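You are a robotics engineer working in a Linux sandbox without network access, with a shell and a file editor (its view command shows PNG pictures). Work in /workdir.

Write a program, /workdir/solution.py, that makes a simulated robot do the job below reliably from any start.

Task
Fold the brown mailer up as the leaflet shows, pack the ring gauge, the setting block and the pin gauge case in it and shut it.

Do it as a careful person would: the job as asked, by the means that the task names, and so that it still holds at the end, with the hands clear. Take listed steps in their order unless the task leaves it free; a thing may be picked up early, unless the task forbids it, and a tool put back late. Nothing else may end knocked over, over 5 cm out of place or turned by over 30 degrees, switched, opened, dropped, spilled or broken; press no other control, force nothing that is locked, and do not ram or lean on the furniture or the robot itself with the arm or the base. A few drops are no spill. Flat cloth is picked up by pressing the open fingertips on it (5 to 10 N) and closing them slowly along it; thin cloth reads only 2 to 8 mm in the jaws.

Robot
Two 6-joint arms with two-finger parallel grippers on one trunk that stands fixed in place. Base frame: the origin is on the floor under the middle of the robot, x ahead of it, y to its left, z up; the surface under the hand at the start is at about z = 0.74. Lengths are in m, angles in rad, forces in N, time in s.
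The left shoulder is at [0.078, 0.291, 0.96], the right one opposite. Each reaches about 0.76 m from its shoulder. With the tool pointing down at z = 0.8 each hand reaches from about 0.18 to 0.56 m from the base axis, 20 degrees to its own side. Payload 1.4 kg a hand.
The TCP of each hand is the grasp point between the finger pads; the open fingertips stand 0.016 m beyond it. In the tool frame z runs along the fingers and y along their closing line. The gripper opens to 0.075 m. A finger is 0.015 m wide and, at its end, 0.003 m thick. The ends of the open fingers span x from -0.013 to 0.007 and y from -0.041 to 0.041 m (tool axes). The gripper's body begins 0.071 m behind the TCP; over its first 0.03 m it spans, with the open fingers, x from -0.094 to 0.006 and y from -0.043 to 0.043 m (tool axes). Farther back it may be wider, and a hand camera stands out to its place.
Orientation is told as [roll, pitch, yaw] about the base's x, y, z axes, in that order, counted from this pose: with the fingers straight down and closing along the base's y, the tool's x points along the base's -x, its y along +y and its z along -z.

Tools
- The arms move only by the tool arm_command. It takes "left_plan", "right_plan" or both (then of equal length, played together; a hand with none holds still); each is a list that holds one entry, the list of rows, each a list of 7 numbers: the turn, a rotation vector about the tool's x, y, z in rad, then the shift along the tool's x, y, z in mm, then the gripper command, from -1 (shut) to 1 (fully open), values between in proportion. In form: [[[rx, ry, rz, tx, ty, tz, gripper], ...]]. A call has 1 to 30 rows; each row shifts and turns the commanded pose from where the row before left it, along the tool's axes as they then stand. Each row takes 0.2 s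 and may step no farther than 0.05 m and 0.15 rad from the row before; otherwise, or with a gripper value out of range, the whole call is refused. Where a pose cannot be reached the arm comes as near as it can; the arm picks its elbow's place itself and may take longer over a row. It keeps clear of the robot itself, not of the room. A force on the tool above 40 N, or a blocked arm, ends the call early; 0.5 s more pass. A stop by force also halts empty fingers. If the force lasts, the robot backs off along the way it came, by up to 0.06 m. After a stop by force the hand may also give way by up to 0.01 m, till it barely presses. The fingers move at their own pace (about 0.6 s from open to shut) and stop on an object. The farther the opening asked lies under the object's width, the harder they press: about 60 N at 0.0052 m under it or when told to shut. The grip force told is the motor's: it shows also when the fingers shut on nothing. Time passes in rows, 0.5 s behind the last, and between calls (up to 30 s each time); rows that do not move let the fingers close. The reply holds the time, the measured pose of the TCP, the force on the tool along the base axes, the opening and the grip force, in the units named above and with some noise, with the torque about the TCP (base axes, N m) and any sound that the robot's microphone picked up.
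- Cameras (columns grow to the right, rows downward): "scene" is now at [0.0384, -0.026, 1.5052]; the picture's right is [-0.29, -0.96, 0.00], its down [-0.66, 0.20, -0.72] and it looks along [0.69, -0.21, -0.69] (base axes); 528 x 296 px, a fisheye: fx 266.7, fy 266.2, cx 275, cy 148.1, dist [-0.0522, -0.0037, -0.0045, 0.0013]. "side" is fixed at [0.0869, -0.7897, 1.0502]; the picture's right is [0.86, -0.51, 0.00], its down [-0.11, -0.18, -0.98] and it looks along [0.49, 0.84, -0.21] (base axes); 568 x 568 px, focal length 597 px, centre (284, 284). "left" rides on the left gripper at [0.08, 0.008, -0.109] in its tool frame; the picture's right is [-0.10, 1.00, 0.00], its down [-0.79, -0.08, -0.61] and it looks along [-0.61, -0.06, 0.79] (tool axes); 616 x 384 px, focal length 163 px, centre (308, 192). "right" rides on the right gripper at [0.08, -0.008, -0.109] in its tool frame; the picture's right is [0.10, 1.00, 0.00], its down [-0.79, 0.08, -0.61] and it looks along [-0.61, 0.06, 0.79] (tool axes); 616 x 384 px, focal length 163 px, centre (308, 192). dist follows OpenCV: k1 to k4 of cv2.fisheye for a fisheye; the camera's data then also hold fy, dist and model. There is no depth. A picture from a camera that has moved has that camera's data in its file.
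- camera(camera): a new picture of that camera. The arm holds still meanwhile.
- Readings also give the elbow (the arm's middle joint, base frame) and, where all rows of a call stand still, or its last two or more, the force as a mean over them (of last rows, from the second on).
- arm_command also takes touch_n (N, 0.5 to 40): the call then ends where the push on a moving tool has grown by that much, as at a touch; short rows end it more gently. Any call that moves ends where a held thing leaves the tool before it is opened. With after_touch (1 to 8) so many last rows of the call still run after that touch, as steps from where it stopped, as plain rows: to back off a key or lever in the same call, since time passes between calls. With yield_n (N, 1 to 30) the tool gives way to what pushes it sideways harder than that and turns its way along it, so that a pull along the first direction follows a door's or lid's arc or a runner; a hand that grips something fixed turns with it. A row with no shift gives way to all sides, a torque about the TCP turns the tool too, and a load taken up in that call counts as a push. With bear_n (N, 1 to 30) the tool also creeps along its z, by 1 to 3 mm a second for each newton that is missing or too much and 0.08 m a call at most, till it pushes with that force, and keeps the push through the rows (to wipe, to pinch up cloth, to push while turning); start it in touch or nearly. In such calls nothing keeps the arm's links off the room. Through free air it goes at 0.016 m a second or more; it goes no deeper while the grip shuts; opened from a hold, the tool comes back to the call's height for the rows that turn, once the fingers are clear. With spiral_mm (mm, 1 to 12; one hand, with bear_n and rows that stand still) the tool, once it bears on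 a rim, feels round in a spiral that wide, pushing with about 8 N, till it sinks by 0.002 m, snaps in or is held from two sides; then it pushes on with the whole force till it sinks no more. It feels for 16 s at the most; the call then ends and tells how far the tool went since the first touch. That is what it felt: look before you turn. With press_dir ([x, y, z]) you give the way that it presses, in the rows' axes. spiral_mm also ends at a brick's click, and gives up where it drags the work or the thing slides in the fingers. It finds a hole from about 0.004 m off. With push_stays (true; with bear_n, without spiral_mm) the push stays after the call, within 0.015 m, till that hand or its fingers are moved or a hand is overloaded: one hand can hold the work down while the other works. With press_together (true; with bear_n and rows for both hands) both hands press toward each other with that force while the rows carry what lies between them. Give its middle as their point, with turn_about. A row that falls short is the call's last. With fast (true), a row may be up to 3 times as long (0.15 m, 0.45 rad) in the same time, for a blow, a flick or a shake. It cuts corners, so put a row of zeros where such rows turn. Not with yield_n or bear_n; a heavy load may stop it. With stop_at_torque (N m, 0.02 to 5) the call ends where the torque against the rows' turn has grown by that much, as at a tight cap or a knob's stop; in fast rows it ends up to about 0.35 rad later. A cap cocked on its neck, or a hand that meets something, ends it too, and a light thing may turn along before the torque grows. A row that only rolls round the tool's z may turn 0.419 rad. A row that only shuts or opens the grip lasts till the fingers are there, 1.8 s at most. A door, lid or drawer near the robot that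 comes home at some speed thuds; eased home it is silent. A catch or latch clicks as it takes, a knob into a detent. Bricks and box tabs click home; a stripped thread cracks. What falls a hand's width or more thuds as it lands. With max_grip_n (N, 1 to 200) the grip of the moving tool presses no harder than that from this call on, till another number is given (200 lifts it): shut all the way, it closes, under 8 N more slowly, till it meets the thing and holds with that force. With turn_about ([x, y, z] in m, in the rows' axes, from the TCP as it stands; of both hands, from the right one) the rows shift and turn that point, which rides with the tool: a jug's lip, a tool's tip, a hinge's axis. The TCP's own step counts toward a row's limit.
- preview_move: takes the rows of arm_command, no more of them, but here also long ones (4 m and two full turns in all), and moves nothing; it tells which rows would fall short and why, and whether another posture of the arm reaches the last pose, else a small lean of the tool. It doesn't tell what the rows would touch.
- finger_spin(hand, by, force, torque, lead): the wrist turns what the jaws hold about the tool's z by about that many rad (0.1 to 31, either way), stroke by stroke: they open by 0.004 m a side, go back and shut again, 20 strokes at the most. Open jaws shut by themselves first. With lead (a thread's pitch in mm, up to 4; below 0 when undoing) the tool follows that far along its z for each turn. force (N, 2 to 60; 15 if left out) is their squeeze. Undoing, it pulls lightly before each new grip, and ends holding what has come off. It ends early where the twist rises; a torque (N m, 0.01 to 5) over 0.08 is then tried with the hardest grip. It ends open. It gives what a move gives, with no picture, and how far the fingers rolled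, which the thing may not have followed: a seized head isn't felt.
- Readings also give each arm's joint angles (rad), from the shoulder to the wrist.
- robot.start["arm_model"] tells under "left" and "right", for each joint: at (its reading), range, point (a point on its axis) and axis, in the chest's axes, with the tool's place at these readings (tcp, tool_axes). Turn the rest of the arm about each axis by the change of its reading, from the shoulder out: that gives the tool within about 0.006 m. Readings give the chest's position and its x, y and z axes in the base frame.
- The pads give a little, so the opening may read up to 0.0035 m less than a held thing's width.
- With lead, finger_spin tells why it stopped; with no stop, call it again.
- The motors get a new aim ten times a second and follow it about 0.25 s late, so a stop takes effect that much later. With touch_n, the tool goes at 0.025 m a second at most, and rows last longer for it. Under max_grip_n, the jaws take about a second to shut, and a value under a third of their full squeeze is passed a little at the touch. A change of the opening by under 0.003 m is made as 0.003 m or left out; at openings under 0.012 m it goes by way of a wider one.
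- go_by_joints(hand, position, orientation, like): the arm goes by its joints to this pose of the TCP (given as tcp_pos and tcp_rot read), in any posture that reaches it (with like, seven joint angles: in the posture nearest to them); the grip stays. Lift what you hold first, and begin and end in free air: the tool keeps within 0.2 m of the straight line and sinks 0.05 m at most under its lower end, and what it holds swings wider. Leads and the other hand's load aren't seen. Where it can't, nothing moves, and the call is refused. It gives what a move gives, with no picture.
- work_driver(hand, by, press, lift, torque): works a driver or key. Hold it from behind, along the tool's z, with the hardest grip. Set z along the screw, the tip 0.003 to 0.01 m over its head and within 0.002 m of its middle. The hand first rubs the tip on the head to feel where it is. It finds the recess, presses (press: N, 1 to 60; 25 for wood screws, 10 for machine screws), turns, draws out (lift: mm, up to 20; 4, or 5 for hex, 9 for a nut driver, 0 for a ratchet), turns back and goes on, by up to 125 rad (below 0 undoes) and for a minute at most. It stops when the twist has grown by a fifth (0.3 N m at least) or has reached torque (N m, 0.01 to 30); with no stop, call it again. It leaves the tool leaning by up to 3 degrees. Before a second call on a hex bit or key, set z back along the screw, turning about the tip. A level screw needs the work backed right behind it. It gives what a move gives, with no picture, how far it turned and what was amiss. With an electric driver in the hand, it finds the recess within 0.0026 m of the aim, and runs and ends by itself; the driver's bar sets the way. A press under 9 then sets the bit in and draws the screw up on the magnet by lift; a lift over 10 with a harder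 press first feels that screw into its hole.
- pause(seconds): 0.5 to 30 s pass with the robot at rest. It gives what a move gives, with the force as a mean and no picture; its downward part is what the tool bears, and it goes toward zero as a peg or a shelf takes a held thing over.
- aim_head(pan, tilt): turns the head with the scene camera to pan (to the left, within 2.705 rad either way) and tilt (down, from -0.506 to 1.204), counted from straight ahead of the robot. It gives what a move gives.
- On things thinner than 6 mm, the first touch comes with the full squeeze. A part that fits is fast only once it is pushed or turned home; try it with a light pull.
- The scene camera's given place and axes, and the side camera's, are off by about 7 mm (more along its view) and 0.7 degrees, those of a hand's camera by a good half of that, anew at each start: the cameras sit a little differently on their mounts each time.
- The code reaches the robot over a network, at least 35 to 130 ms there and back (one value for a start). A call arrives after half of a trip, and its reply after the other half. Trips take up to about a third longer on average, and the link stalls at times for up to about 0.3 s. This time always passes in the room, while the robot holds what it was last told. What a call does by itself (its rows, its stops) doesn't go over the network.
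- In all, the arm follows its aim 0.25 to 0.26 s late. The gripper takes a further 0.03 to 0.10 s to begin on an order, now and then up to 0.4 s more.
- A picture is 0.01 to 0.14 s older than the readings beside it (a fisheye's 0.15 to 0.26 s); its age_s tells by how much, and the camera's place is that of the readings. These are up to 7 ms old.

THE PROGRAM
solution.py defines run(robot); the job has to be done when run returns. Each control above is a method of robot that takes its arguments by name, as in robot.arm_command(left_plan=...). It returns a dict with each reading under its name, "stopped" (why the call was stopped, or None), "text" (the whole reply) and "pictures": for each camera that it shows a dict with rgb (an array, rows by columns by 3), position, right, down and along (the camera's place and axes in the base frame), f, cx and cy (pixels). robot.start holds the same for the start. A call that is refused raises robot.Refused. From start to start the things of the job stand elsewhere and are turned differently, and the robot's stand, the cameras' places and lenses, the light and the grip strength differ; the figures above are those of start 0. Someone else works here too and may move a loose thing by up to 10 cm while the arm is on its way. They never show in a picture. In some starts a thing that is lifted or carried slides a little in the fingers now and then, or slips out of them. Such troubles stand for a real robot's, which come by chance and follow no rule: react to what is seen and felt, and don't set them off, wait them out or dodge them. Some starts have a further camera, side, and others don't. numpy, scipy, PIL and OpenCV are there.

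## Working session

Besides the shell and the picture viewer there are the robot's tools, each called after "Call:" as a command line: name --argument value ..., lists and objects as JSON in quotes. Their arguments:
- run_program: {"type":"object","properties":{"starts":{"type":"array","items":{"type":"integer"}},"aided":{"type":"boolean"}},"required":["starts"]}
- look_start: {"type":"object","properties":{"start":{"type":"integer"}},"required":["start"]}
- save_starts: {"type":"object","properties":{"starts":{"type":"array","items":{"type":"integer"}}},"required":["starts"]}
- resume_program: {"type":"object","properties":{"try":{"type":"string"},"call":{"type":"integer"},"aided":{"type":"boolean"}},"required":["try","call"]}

Start 0 reads:
time: 0.0
left_tcp_pos: [0.301, 0.1499, 0.9943]
left_tcp_rot: [0.007, -0.012, 0.0]
left_wrist_force: [-0.9, 1.4, -0.6]
left_ft_torque: [-0.01, 0.0, -0.02]
left_width: 0.0749
left_grip_force: 0.0
left_joint angles: [0.49, 0.185, 0.0, 1.564, 1.386, 1.581, 0.49]
left_elbow: [0.12, 0.268, 1.2191]
right_tcp_pos: [0.3231, -0.0861, 0.9528]
right_tcp_rot: [0.012, -0.012, 0.005]
right_wrist_force: [0.6, 0.3, -0.2]
right_ft_torque: [0.01, 0.02, -0.02]
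right_width: 0.0749
right_grip_force: 0.1
right_joint angles: [0.607, 0.382, 0.0, 1.475, 1.269, 1.567, 0.602]
right_elbow: [0.1571, -0.232, 1.205]
chest position: [0.0001, -0.0001, 0.96]
chest axes: [[1.0, 0.0004, 0.0], [-0.0004, 1.0, 0.0], [0.0, 0.0, 1.0]]
head pan, tilt: [-0.298, 0.763]
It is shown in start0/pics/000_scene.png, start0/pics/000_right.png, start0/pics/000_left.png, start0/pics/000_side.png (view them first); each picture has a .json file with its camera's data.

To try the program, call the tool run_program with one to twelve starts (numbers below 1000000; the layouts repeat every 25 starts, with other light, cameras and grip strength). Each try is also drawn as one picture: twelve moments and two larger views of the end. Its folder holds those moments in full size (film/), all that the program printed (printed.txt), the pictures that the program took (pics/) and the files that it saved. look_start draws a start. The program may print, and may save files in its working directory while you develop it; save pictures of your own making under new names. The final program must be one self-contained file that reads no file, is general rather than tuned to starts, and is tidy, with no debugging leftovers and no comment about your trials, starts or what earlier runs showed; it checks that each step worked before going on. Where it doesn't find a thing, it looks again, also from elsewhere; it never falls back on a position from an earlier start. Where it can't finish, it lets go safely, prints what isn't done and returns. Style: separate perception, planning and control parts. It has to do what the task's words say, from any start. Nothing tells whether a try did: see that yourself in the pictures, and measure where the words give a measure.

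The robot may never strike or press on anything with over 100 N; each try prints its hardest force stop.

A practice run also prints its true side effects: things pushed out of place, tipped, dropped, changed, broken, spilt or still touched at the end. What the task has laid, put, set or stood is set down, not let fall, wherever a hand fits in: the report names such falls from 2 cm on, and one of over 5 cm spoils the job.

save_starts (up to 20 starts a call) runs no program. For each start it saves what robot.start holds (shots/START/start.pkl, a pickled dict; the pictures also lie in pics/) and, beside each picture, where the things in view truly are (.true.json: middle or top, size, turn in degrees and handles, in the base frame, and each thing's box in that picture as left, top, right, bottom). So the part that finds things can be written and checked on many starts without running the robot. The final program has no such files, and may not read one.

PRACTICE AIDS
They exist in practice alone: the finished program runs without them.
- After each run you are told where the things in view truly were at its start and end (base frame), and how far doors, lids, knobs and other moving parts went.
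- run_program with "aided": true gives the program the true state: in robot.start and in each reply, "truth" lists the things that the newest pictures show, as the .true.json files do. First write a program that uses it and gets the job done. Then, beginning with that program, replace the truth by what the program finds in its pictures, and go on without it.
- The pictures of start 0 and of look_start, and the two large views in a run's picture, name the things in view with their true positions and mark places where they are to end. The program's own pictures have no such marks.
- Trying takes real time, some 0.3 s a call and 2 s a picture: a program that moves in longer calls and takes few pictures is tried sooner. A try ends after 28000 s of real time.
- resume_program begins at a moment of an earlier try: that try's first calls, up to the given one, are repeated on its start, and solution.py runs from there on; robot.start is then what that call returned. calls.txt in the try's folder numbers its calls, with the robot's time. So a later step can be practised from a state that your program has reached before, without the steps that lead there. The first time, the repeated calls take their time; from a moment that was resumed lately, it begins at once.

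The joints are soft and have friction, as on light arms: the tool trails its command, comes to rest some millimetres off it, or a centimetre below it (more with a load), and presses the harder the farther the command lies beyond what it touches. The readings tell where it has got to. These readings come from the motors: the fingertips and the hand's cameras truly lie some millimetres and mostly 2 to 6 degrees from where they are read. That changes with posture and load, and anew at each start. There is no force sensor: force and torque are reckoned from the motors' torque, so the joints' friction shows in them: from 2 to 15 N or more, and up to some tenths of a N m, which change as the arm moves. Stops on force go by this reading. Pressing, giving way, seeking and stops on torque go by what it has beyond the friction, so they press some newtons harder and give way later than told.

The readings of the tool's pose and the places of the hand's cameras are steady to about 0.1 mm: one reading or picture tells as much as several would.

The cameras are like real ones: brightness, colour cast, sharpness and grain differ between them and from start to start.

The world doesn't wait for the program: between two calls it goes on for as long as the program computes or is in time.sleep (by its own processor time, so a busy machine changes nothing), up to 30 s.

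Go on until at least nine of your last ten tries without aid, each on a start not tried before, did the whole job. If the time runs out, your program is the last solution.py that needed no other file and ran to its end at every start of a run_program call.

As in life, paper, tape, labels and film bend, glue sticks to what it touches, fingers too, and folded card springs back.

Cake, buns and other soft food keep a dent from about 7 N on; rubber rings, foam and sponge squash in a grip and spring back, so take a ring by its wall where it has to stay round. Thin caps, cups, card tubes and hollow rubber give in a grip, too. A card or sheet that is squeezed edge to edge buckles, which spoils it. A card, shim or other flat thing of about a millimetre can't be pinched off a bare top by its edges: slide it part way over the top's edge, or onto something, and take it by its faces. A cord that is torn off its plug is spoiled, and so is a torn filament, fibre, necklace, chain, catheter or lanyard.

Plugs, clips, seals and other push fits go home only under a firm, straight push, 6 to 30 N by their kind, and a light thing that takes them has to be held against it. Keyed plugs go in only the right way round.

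```bash
cd /workdir; ls -laR . | head -50; cat start0/pics/*.json; nproc; free -g; python3 -V; pip list 2>/dev/null
```

```text
.:
total 16
drwxr-xr-x  4 agent agent 4096 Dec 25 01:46 .
drwxr-xr-x 22 root  root  4096 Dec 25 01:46 ..
drwxr-xr-x  2 agent agent 4096 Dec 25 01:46 pics
drwxr-xr-x  3 agent agent 4096 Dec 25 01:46 start0

./pics:
total 8
drwxr-xr-x 2 agent agent 4096 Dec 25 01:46 .
drwxr-xr-x 4 agent agent 4096 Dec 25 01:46 ..

./start0:
total 12
drwxr-xr-x 3 agent agent 4096 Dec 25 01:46 .
drwxr-xr-x 4 agent agent 4096 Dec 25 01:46 ..
drwxr-xr-x 2 agent agent 4096 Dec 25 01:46 pics

./start0/pics:
total 1340
drwxr-xr-x 2 agent agent   4096 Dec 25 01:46 .
drwxr-xr-x 3 agent agent   4096 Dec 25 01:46 ..
-rw-r--r-- 1 agent agent    198 Jan  1  1970 000_left.json
-rw-r--r-- 1 agent agent 329089 Jan  1  1970 000_left.png
-rw-r--r-- 1 agent agent    199 Jan  1  1970 000_right.json
-rw-r--r-- 1 agent agent 286351 Jan  1  1970 000_right.png
-rw-r--r-- 1 agent agent    275 Jan  1  1970 000_scene.json
-rw-r--r-- 1 agent agent 257547 Jan  1  1970 000_scene.png
-rw-r--r-- 1 agent agent    197 Jan  1  1970 000_side.json
-rw-r--r-- 1 agent agent 467459 Jan  1  1970 000_side.png
{"position": [0.2194, 0.1566, 1.1025], "right": [0.0983, 0.9951, 0.0067], "down": [0.7795, -0.0812, 0.621], "along": [0.6186, -0.0558, -0.7838], "f": 162.6, "cx": 308.0, "cy": 192.0, "age_s": 0.121}{"position": [0.2412, -0.0958, 1.0609], "right": [-0.1024, 0.9947, 0.0104], "down": [0.7792, 0.0737, 0.6224], "along": [0.6184, 0.0719, -0.7825], "f": 162.6, "cx": 308.0, "cy": 192.0, "age_s": 0.114}{"position": [0.0384, -0.026, 1.5052], "right": [-0.2941, -0.9558, 0.0], "down": [-0.6608, 0.2033, -0.7225], "along": [0.6906, -0.2125, -0.6913], "f": 266.7, "cx": 275.0, "cy": 148.1, "fy": 266.2, "dist": [-0.0522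, -0.0037, -0.0045, 0.0013], "model": "fisheye", "age_s": 0.2}{"position": [0.0869, -0.7897, 1.0502], "right": [0.8628, -0.5055, 0.0], "down": [-0.1062, -0.1812, -0.9777], "along": [0.4943, 0.8436, -0.21], "f": 597.0, "cx": 284.0, "cy": 284.0, "age_s": 0.126}2
               total        used        free      shared  buff/cache   available
Mem:               3           0           3           0           0           3
Swap:              0           0           0
Python 3.13.15
```

View /workdir/start0/pics/000_scene.png

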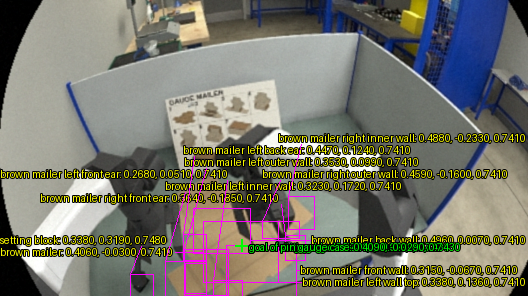

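View /workdir/start0/pics/000_right.png

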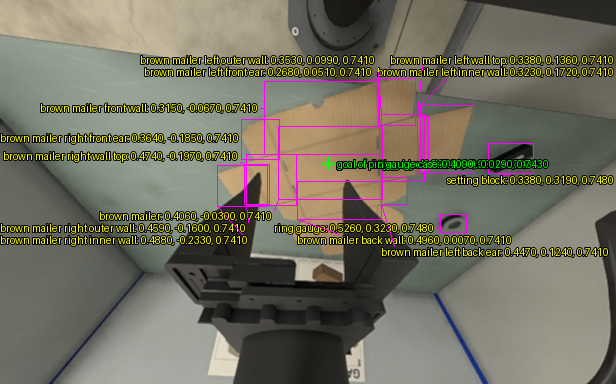

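View /workdir/start0/pics/000_left.png

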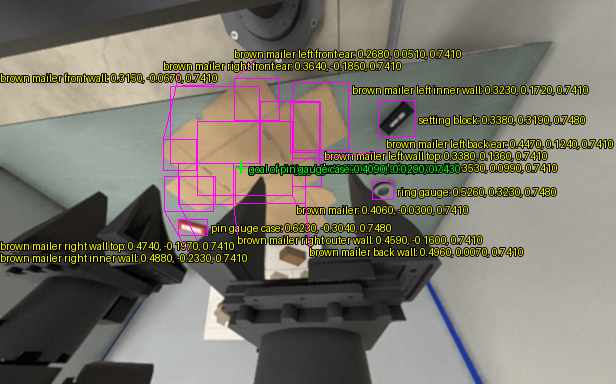

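View /workdir/start0/pics/000_side.png

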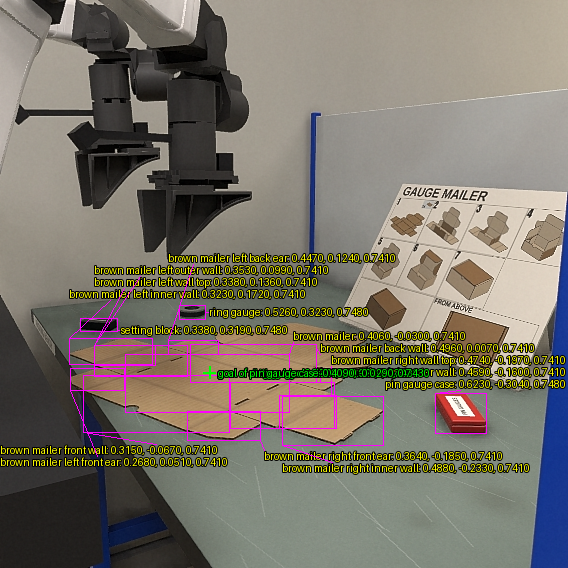

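Call:
save_starts --starts '[0,1,2,3,4,5,6,7,8,9,10,11,12]'

```text
shots/0: start.pkl, pics/000_scene.true.json, pics/000_right.true.json, pics/000_left.true.json, pics/000_side.true.json
shots/1: start.pkl, pics/000_scene.true.json, pics/000_right.true.json, pics/000_left.true.json, pics/000_side.true.json
shots/2: start.pkl, pics/000_scene.true.json, pics/000_right.true.json, pics/000_left.true.json, pics/000_side.true.json
shots/3: start.pkl, pics/000_scene.true.json, pics/000_right.true.json, pics/000_left.true.json, pics/000_side.true.json
shots/4: start.pkl, pics/000_scene.true.json, pics/000_right.true.json, pics/000_left.true.json, pics/000_side.true.json
shots/5: start.pkl, pics/000_scene.true.json, pics/000_right.true.json, pics/000_left.true.json, pics/000_side.true.json
shots/6: start.pkl, pics/000_scene.true.json, pics/000_right.true.json, pics/000_left.true.json, pics/000_side.true.json
shots/7: start.pkl, pics/000_scene.true.json, pics/000_right.true.json, pics/000_left.true.json, pics/000_side.true.json
shots/8: start.pkl, pics/000_scene.true.json, pics/000_right.true.json, pics/000_left.true.json, pics/000_side.true.json
shots/9: start.pkl, pics/000_scene.true.json, pics/000_right.true.json, pics/000_left.true.json, pics/000_side.true.json
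shots/10: start.pkl, pics/000_scene.true.json, pics/000_right.true.json, pics/000_left.true.json, pics/000_side.true.json
shots/11: start.pkl, pics/000_scene.true.json, pics/000_right.true.json, pics/000_left.true.json, pics/000_side.true.json
shots/12: start.pkl, pics/000_scene.true.json, pics/000_right.true.json, pics/000_left.true.json, pics/000_side.true.json
```

```bash
cd /workdir; ls -R shots | head -40; cat shots/0/pics/*side.true.json; python3 -c "
import numpy, scipy, cv2, PIL
print(numpy.__version__, scipy.__version__, cv2.__version__, PIL.__version__)
import pkgutil
print([m.name for m in pkgutil.iter_modules() if 'site-packages' in str(m.module_finder)])
"
```

```text
shots:
0
1
10
11
12
2
3
4
5
6
7
8
9

shots/0:
pics
start.pkl

shots/0/pics:
000_left.json
000_left.png
000_left.true.json
000_right.json
000_right.png
000_right.true.json
000_scene.json
000_scene.png
000_scene.true.json
000_side.json
000_side.png
000_side.true.json

shots/1:
pics
start.pkl

shots/1/pics:
000_left.json
000_left.png
{"time_s": 0.0, "things": [{"name": "brown mailer", "centre": [0.406, -0.03, 0.741], "size": [0.206, 0.123, 0.003], "yaw": -68.0, "tilt": 0, "foot_top_z": [0.74, 0.743], "box": [125, 354, 289, 412]}, {"name": "ring gauge", "centre": [0.526, 0.323, 0.748], "size": [0.052, 0.052, 0.016], "yaw": -11.0, "tilt": 0, "foot_top_z": [0.74, 0.756], "box": [179, 305, 205, 319]}, {"name": "brown mailer inside", "top": [0.409, -0.029, 0.743], "size": [0.162, 0.096], "yaw": -68.0}, {"name": "setting block", "centre": [0.338, 0.319, 0.748], "size": [0.06, 0.028, 0.016], "yaw": -43.0, "tilt": 0, "foot_top_z": [0.74, 0.756], "box": [80, 318, 117, 331]}, {"name": "pin gauge case", "centre": [0.623, -0.304, 0.748], "size": [0.085, 0.04, 0.016], "yaw": 59.0, "tilt": 0, "foot_top_z": [0.74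, 0.756], "box": [435, 393, 486, 433]}, {"name": "brown mailer front wall", "centre": [0.315, -0.067, 0.741], "moves": "turns", "axis": [-0.38, 0.93, 0.0], "pivot": [0.349, -0.054, 0.741], "now": 0.0, "shut_open": [90.0, 0.0], "box": [83, 375, 229, 432]}, {"name": "brown mailer right front ear", "centre": [0.364, -0.185, 0.741], "handles": [[0.376, -0.204, 0.741]], "moves": "turns", "axis": [-0.93, -0.38, 0.0], "pivot": [0.352, -0.16, 0.741], "now": -0.0, "shut_open": [90.0, 0.0], "box": [187, 411, 260, 440]}, {"name": "brown mailer left inner wall", "centre": [0.323, 0.172, 0.741], "handles": [[0.312, 0.199, 0.741]], "moves": "turns", "axis": [0.93, 0.38, 0.0], "pivot": [0.336, 0.139, 0.741], "now": 0.0, "shut_open": [90.0, 0.0], "box": [69, 338, 152, 364]}, {"name": "brown mailer left wall top", "centre": [0.338, 0.136, 0.741], "moves": "turns", "axis": [0.93, 0.38, 0.0], "pivot": [0.339, 0.133, 0.741], "now": 0.0, "shut_open": [90.0, 0.0], "box": [94, 345, 155, 365]}, {"name": "brown mailer right outer wall", "centre": [0.459, -0.16, 0.741], "moves": "turns", "axis": [-0.93, -0.38, 0.0], "pivot": [0.445, -0.126, 0.741], "now": -0.0, "shut_open": [90.0, 0.0], "box": [230, 382, 334, 428]}, {"name": "brown mailer left front ear", "centre": [0.268, 0.051, 0.741], "handles": [[0.263, 0.073, 0.741]], "moves": "turns", "axis": [0.93, 0.38, 0.0], "pivot": [0.276, 0.025, 0.741], "now": -0.0, "shut_open": [90.0, 0.0], "box": [70, 368, 124, 390]}, {"name": "brown mailer left outer wall", "centre": [0.353, 0.099, 0.741], "moves": "turns", "axis": [0.93, 0.38, 0.0], "pivot": [0.366, 0.065, 0.741], "now": 0.0, "shut_open": [90.0, 0.0], "box": [94, 345, 187, 376]}, {"name": "brown mailer right wall top", "centre": [0.474, -0.197, 0.741], "moves": "turns", "axis": [-0.93, -0.38, 0.0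], "pivot": [0.472, -0.194, 0.741], "now": 0.0, "shut_open": [90.0, 0.0], "box": [279, 395, 336, 428]}, {"name": "brown mailer back wall", "centre": [0.496, 0.007, 0.741], "moves": "turns", "axis": [0.38, -0.93, 0.0], "pivot": [0.462, -0.007, 0.741], "now": -0.0, "shut_open": [90.0, 0.0], "box": [190, 344, 316, 382]}, {"name": "brown mailer left back ear", "centre": [0.447, 0.124, 0.741], "handles": [[0.435, 0.143, 0.741]], "moves": "turns", "axis": [0.93, 0.38, 0.0], "pivot": [0.459, 0.099, 0.741], "now": 0.0, "shut_open": [90.0, 0.0], "box": [168, 340, 218, 354]}, {"name": "brown mailer right inner wall", "centre": [0.488, -0.233, 0.741], "handles": [[0.499, -0.259, 0.741]], "moves": "turns", "axis": [-0.93, -0.38, 0.0], "pivot": [0.475, -0.2, 0.741], "now": 0.0, "shut_open": [90.0, 0.0], "box": [282, 396, 383, 445]}]}2.3.5 1.16.1 4.12.0 12.3.0
['OpenGL', 'PIL', 'absl', 'etils', 'fsspec', 'glfw', 'importlib_resources', 'mujoco', 'numpy', 'scipy', 'typing_extensions', 'zipp']
```

```bash
cd /workdir; python3 -c "
import pickle, json, glob
s=pickle.load(open('shots/0/start.pkl','rb'))
for k,v in s.items():
    if k=='pictures':
        for c,p in v.items(): print(c,{a:(b if a!='rgb' else b.shape) for a,b in p.items()})
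    else: print(k,v)
names={}
for i in range(13):
  for f in glob.glob(f'shots/{i}/pics/*.true.json'):
    for t in json.load(open(f))['things']:
        names.setdefault(i,{})[t['name']]=t
for i in range(13):
    print(i, len(names[i]))
    for n in ['brown mailer','ring gauge','setting block','pin gauge case']:
        t=names[i].get(n)
        if t: print('   ',n,t['centre'],t['size'],t['yaw'])
print(sorted({n for i in names for n in names[i]}))
"
python3 -c "
from PIL import Image
im=Image.open('/workdir/shots/0/pics/000_side.png').crop((340,170,568,370)).resize((1140,1000),Image.LANCZOS).save('/tmp/a.png')
"
```

```text
stopped None
text time: 0.0
left_tcp_pos: [0.301, 0.1499, 0.9943]
left_tcp_rot: [0.007, -0.012, 0.0]
left_wrist_force: [-0.9, 1.4, -0.6]
left_ft_torque: [-0.01, 0.0, -0.02]
left_width: 0.0749
left_grip_force: 0.0
left_joint angles: [0.49, 0.185, 0.0, 1.564, 1.386, 1.581, 0.49]
left_elbow: [0.12, 0.268, 1.2191]
right_tcp_pos: [0.3231, -0.0861, 0.9528]
right_tcp_rot: [0.012, -0.012, 0.005]
right_wrist_force: [0.6, 0.3, -0.2]
right_ft_torque: [0.01, 0.02, -0.02]
right_width: 0.0749
right_grip_force: 0.1
right_joint angles: [0.607, 0.382, 0.0, 1.475, 1.269, 1.567, 0.602]
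right_elbow: [0.1571, -0.232, 1.205]
chest position: [0.0001, -0.0001, 0.96]
chest axes: [[1.0, 0.0004, 0.0], [-0.0004, 1.0, 0.0], [0.0, 0.0, 1.0]]
head pan, tilt: [-0.298, 0.763]
time 0.0
left_tcp_pos [0.301, 0.1499, 0.9943]
left_tcp_rot [0.007, -0.012, 0.0]
left_wrist_force [-0.9, 1.4, -0.6]
left_ft_torque [-0.01, 0.0, -0.02]
left_width 0.0749
left_grip_force 0.0
left_joint angles [0.49, 0.185, 0.0, 1.564, 1.386, 1.581, 0.49]
left_elbow [0.12, 0.268, 1.2191]
right_tcp_pos [0.3231, -0.0861, 0.9528]
right_tcp_rot [0.012, -0.012, 0.005]
right_wrist_force [0.6, 0.3, -0.2]
right_ft_torque [0.01, 0.02, -0.02]
right_width 0.0749
right_grip_force 0.1
right_joint angles [0.607, 0.382, 0.0, 1.475, 1.269, 1.567, 0.602]
right_elbow [0.1571, -0.232, 1.205]
chest position [0.0001, -0.0001, 0.96]
chest axes [[1.0, 0.0004, 0.0], [-0.0004, 1.0, 0.0], [0.0, 0.0, 1.0]]
head pan, tilt [-0.298, 0.763]
scene {'position': array([ 0.0384, -0.026 ,  1.5052]), 'right': array([-0.2941, -0.9558,  0.    ]), 'down': array([-0.6608,  0.2033, -0.7225]), 'along': array([ 0.6906, -0.2125, -0.6913]), 'f': 266.7, 'cx': 275.0, 'cy': 148.1, 'fy': 266.2, 'dist': array([-0.0522, -0.0037, -0.0045,  0.0013]), 'model': 'fisheye', 'age_s': 0.2, 'rgb': (296, 528, 3)}
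right {'position': array([ 0.2412, -0.0958,  1.0609]), 'right': array([-0.1024,  0.9947,  0.0104]), 'down': array([0.7792, 0.0737, 0.6224]), 'along': array([ 0.6184,  0.0719, -0.7825]), 'f': 162.6, 'cx': 308.0, 'cy': 192.0, 'age_s': 0.114, 'rgb': (384, 616, 3)}
left {'position': array([0.2194, 0.1566, 1.1025]), 'right': array([0.0983, 0.9951, 0.0067]), 'down': array([ 0.7795, -0.0812,  0.621 ]), 'along': array([ 0.6186, -0.0558, -0.7838]), 'f': 162.6, 'cx': 308.0, 'cy': 192.0, 'age_s': 0.121, 'rgb': (384, 616, 3)}
side {'position': array([ 0.0869, -0.7897,  1.0502]), 'right': array([ 0.8628, -0.5055,  0.    ]), 'down': array([-0.1062, -0.1812, -0.9777]), 'along': array([ 0.4943,  0.8436, -0.21  ]), 'f': 597.0, 'cx': 284.0, 'cy': 284.0, 'age_s': 0.126, 'rgb': (568, 568, 3)}
arm_model {'left': {'at': [0.49096, 0.1857, 0.0, 1.56329, 1.38562, 1.58214, 0.49079], 'range': [[-2.58309, 3.01942], [-1.53589, 2.05949], [0.0, 0.0], [0.03491, 3.05433], [-1.53589, 1.53589], [0.03491, 3.10669], [-2.05949, 2.05949]], 'point': [[0.06, 0.3, -0.0409], [0.0776, 0.2905, 0.0], [0.0776, 0.2905, 0.0], [0.1206, 0.2676, 0.2595], [0.3426, 0.1489, 0.2751], [0.3779, 0.13, 0.2014], [0.3435, 0.1489, 0.1658]], 'axis': [[0.0, 0.0, -1.0], [0.4715, 0.8819, 0.0], [0.0, 0.0, 0.0], [0.4715, 0.8819, 0.0], [0.4715, 0.8819, 0.0], [0.8819, -0.4715, 0.0072], [-0.0117, -0.0066, 0.9999]], 'slides': [False, False, False, False, False, False, False], 'tcp': [0.301, 0.1498, 0.0343], 'tool_axes': [[-0.9999, 0.0003, -0.0117], [0.0002, 1.0, 0.0066], [0.0117, 0.0066, -0.9999]]}, 'right': {'at': [0.60685, 0.3817, 0.0, 1.47428, 1.26885, 1.56678, 0.60179], 'range': [[-2.58309, 3.01942], [-1.53589, 2.05949], [0.0, 0.0], [0.03491, 3.05433], [-1.53589, 1.53589], [0.03491, 3.10669], [-2.05949, 2.05949]], 'point': [[0.06, -0.3, -0.0409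], [0.0764, -0.2886, 0.0], [0.0764, -0.2886, 0.0], [0.1572, -0.2325, 0.245], [0.3642, -0.0888, 0.2337], [0.3976, -0.0656, 0.1604], [0.3656, -0.0876, 0.1244]], 'axis': [[0.0, 0.0, 1.0], [-0.5703, 0.8214, 0.0], [0.0, 0.0, 0.0], [-0.5703, 0.8214, 0.0], [-0.5703, 0.8214, 0.0], [-0.8213, -0.5703, -0.0168], [0.0115, 0.0129, -0.9999]], 'slides': [False, False, False, False, False, False, False], 'tcp': [0.3231, -0.0862, -0.0071], 'tool_axes': [[-0.9999, -0.0051, -0.0116], [-0.0053, 0.9999, 0.0129], [0.0115, 0.0129, -0.9999]]}}
0 16
    brown mailer [0.406, -0.03, 0.741] [0.206, 0.123, 0.003] -68.0
    ring gauge [0.526, 0.323, 0.748] [0.052, 0.052, 0.016] -11.0
    setting block [0.338, 0.319, 0.748] [0.06, 0.028, 0.016] -43.0
    pin gauge case [0.623, -0.304, 0.748] [0.085, 0.04, 0.016] 59.0
1 16
    brown mailer [0.306, 0.0, 0.741] [0.206, 0.123, 0.003] -108.0
    ring gauge [0.392, 0.327, 0.748] [0.052, 0.052, 0.016] -48.0
    setting block [0.501, 0.241, 0.748] [0.06, 0.028, 0.016] -22.0
    pin gauge case [0.315, -0.308, 0.748] [0.085, 0.04, 0.016] 179.0
2 16
    brown mailer [0.389, 0.031, 0.741] [0.206, 0.123, 0.003] -88.0
    ring gauge [0.727, 0.368, 0.748] [0.052, 0.052, 0.016] -105.0
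    setting block [0.535, 0.274, 0.748] [0.06, 0.028, 0.016] 149.0
    pin gauge case [0.511, -0.377, 0.748] [0.085, 0.04, 0.016] -105.0
3 16
    brown mailer [0.349, -0.005, 0.741] [0.206, 0.123, 0.003] -98.0
    ring gauge [0.485, 0.338, 0.748] [0.052, 0.052, 0.016] -25.0
    setting block [0.506, 0.159, 0.748] [0.06, 0.028, 0.016] 115.0
    pin gauge case [0.476, -0.406, 0.748] [0.085, 0.04, 0.016] 40.0
4 16
    brown mailer [0.376, -0.002, 0.741] [0.206, 0.123, 0.003] -82.0
    ring gauge [0.26, 0.26, 0.748] [0.052, 0.052, 0.016] -92.0
    setting block [0.438, 0.394, 0.748] [0.06, 0.028, 0.016] 144.0
    pin gauge case [0.447, -0.426, 0.748] [0.085, 0.04, 0.016] -156.0
5 16
    brown mailer [0.328, -0.159, 0.741] [0.206, 0.123, 0.003] -73.0
    ring gauge [0.256, 0.138, 0.748] [0.052, 0.052, 0.016] -80.0
    setting block [0.552, 0.188, 0.748] [0.06, 0.028, 0.016] -123.0
    pin gauge case [0.271, -0.491, 0.748] [0.085, 0.04, 0.016] 21.0
6 16
    brown mailer [0.417, 0.023, 0.741] [0.206, 0.123, 0.003] -103.0
    ring gauge [0.493, 0.34, 0.748] [0.052, 0.052, 0.016] 89.0
    setting block [0.592, 0.166, 0.748] [0.06, 0.028, 0.016] -156.0
    pin gauge case [0.382, -0.516, 0.748] [0.085, 0.04, 0.016] 33.0
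7 16
    brown mailer [0.375, -0.025, 0.741] [0.206, 0.123, 0.003] -79.0
    ring gauge [0.448, 0.342, 0.748] [0.052, 0.052, 0.016] -44.0
    setting block [0.659, 0.227, 0.748] [0.06, 0.028, 0.016] 126.0
    pin gauge case [0.626, -0.335, 0.748] [0.085, 0.04, 0.016] -178.0
8 16
    brown mailer [0.291, 0.031, 0.741] [0.206, 0.123, 0.003] -111.0
    ring gauge [0.487, 0.234, 0.748] [0.052, 0.052, 0.016] -138.0
    setting block [0.495, 0.388, 0.748] [0.06, 0.028, 0.016] 28.0
    pin gauge case [0.47, -0.29, 0.748] [0.085, 0.04, 0.016] 159.0
9 16
    brown mailer [0.318, 0.057, 0.741] [0.206, 0.123, 0.003] -96.0
    ring gauge [0.341, 0.346, 0.748] [0.052, 0.052, 0.016] -25.0
    setting block [0.521, 0.23, 0.748] [0.06, 0.028, 0.016] -82.0
    pin gauge case [0.502, -0.295, 0.748] [0.085, 0.04, 0.016] 153.0
10 16
    brown mailer [0.293, 0.013, 0.741] [0.206, 0.123, 0.003] -104.0
    ring gauge [0.48, 0.149, 0.748] [0.052, 0.052, 0.016] -7.0
    setting block [0.461, 0.264, 0.748] [0.06, 0.028, 0.016] -179.0
    pin gauge case [0.285, -0.409, 0.748] [0.085, 0.04, 0.016] 144.0
11 16
    brown mailer [0.269, -0.123, 0.741] [0.206, 0.123, 0.003] -81.0
    ring gauge [0.284, 0.201, 0.748] [0.052, 0.052, 0.016] 103.0
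    setting block [0.534, 0.247, 0.748] [0.06, 0.028, 0.016] 56.0
    pin gauge case [0.467, -0.393, 0.748] [0.085, 0.04, 0.016] 156.0
12 16
    brown mailer [0.433, 0.038, 0.741] [0.206, 0.123, 0.003] -91.0
    ring gauge [0.609, 0.238, 0.748] [0.052, 0.052, 0.016] 157.0
    setting block [0.329, 0.373, 0.748] [0.06, 0.028, 0.016] 63.0
    pin gauge case [0.402, -0.363, 0.748] [0.085, 0.04, 0.016] -133.0
['brown mailer', 'brown mailer back wall', 'brown mailer front wall', 'brown mailer inside', 'brown mailer left back ear', 'brown mailer left front ear', 'brown mailer left inner wall', 'brown mailer left lid wing', 'brown mailer left outer wall', 'brown mailer left wall top', 'brown mailer lid', 'brown mailer right back ear', 'brown mailer right front ear', 'brown mailer right inner wall', 'brown mailer right lid wing', 'brown mailer right outer wall', 'brown mailer right wall top', 'pin gauge case', 'ring gauge', 'setting block']
```

View /tmp/a.png

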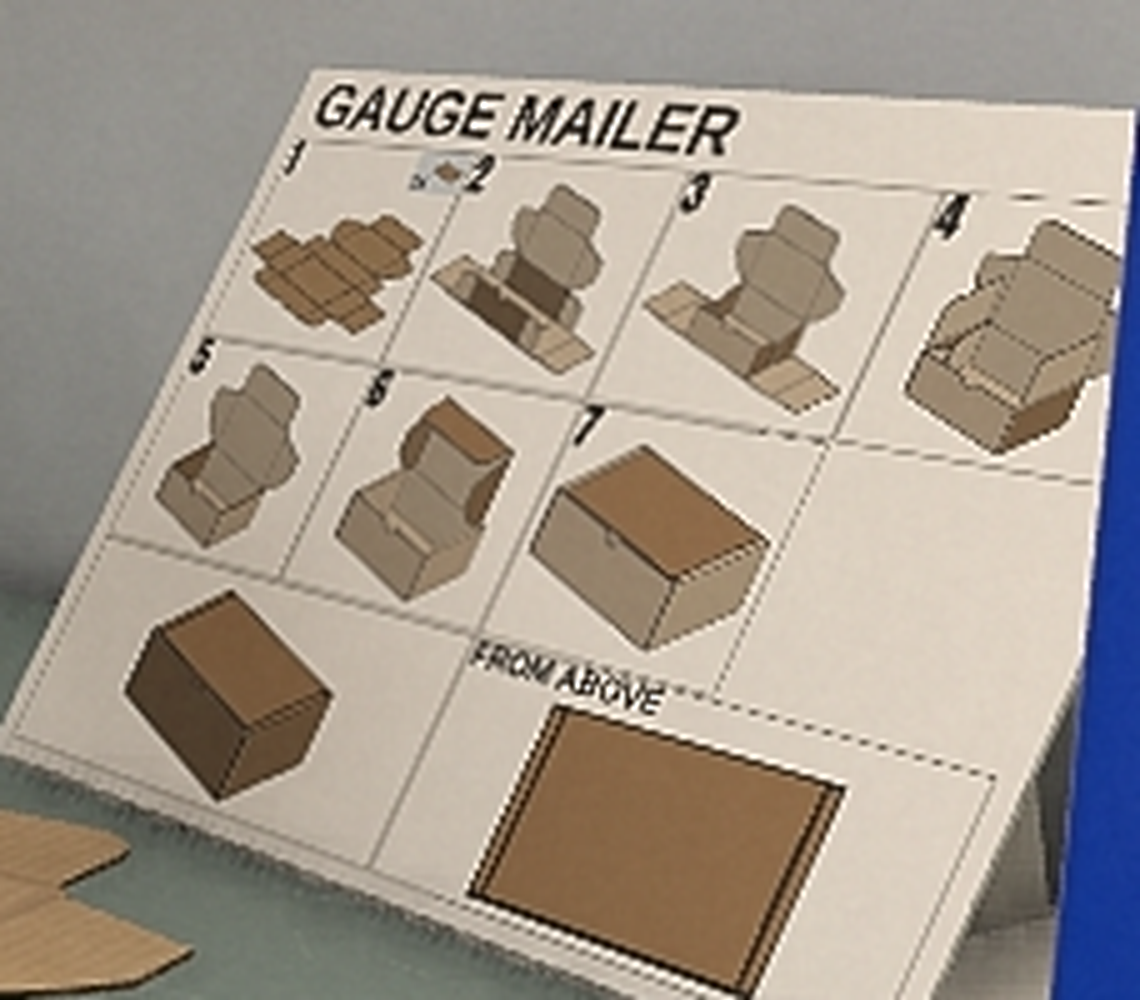

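Call:
save_starts --starts '[13,14,15,16,17,18,19,20,21,22,23,24]'

```text
shots/13: start.pkl, pics/000_scene.true.json, pics/000_right.true.json, pics/000_left.true.json, pics/000_side.true.json
shots/14: start.pkl, pics/000_scene.true.json, pics/000_right.true.json, pics/000_left.true.json, pics/000_side.true.json
shots/15: start.pkl, pics/000_scene.true.json, pics/000_right.true.json, pics/000_left.true.json, pics/000_side.true.json
shots/16: start.pkl, pics/000_scene.true.json, pics/000_right.true.json, pics/000_left.true.json, pics/000_side.true.json
shots/17: start.pkl, pics/000_scene.true.json, pics/000_right.true.json, pics/000_left.true.json, pics/000_side.true.json
shots/18: start.pkl, pics/000_scene.true.json, pics/000_right.true.json, pics/000_left.true.json, pics/000_side.true.json
shots/19: start.pkl, pics/000_scene.true.json, pics/000_right.true.json, pics/000_left.true.json, pics/000_side.true.json
shots/20: start.pkl, pics/000_scene.true.json, pics/000_right.true.json, pics/000_left.true.json, pics/000_side.true.json
shots/21: start.pkl, pics/000_scene.true.json, pics/000_right.true.json, pics/000_left.true.json, pics/000_side.true.json
shots/22: start.pkl, pics/000_scene.true.json, pics/000_right.true.json, pics/000_left.true.json, pics/000_side.true.json
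shots/23: start.pkl, pics/000_scene.true.json, pics/000_right.true.json, pics/000_left.true.json, pics/000_side.true.json
shots/24: start.pkl, pics/000_scene.true.json, pics/000_right.true.json, pics/000_left.true.json, pics/000_side.true.json
```

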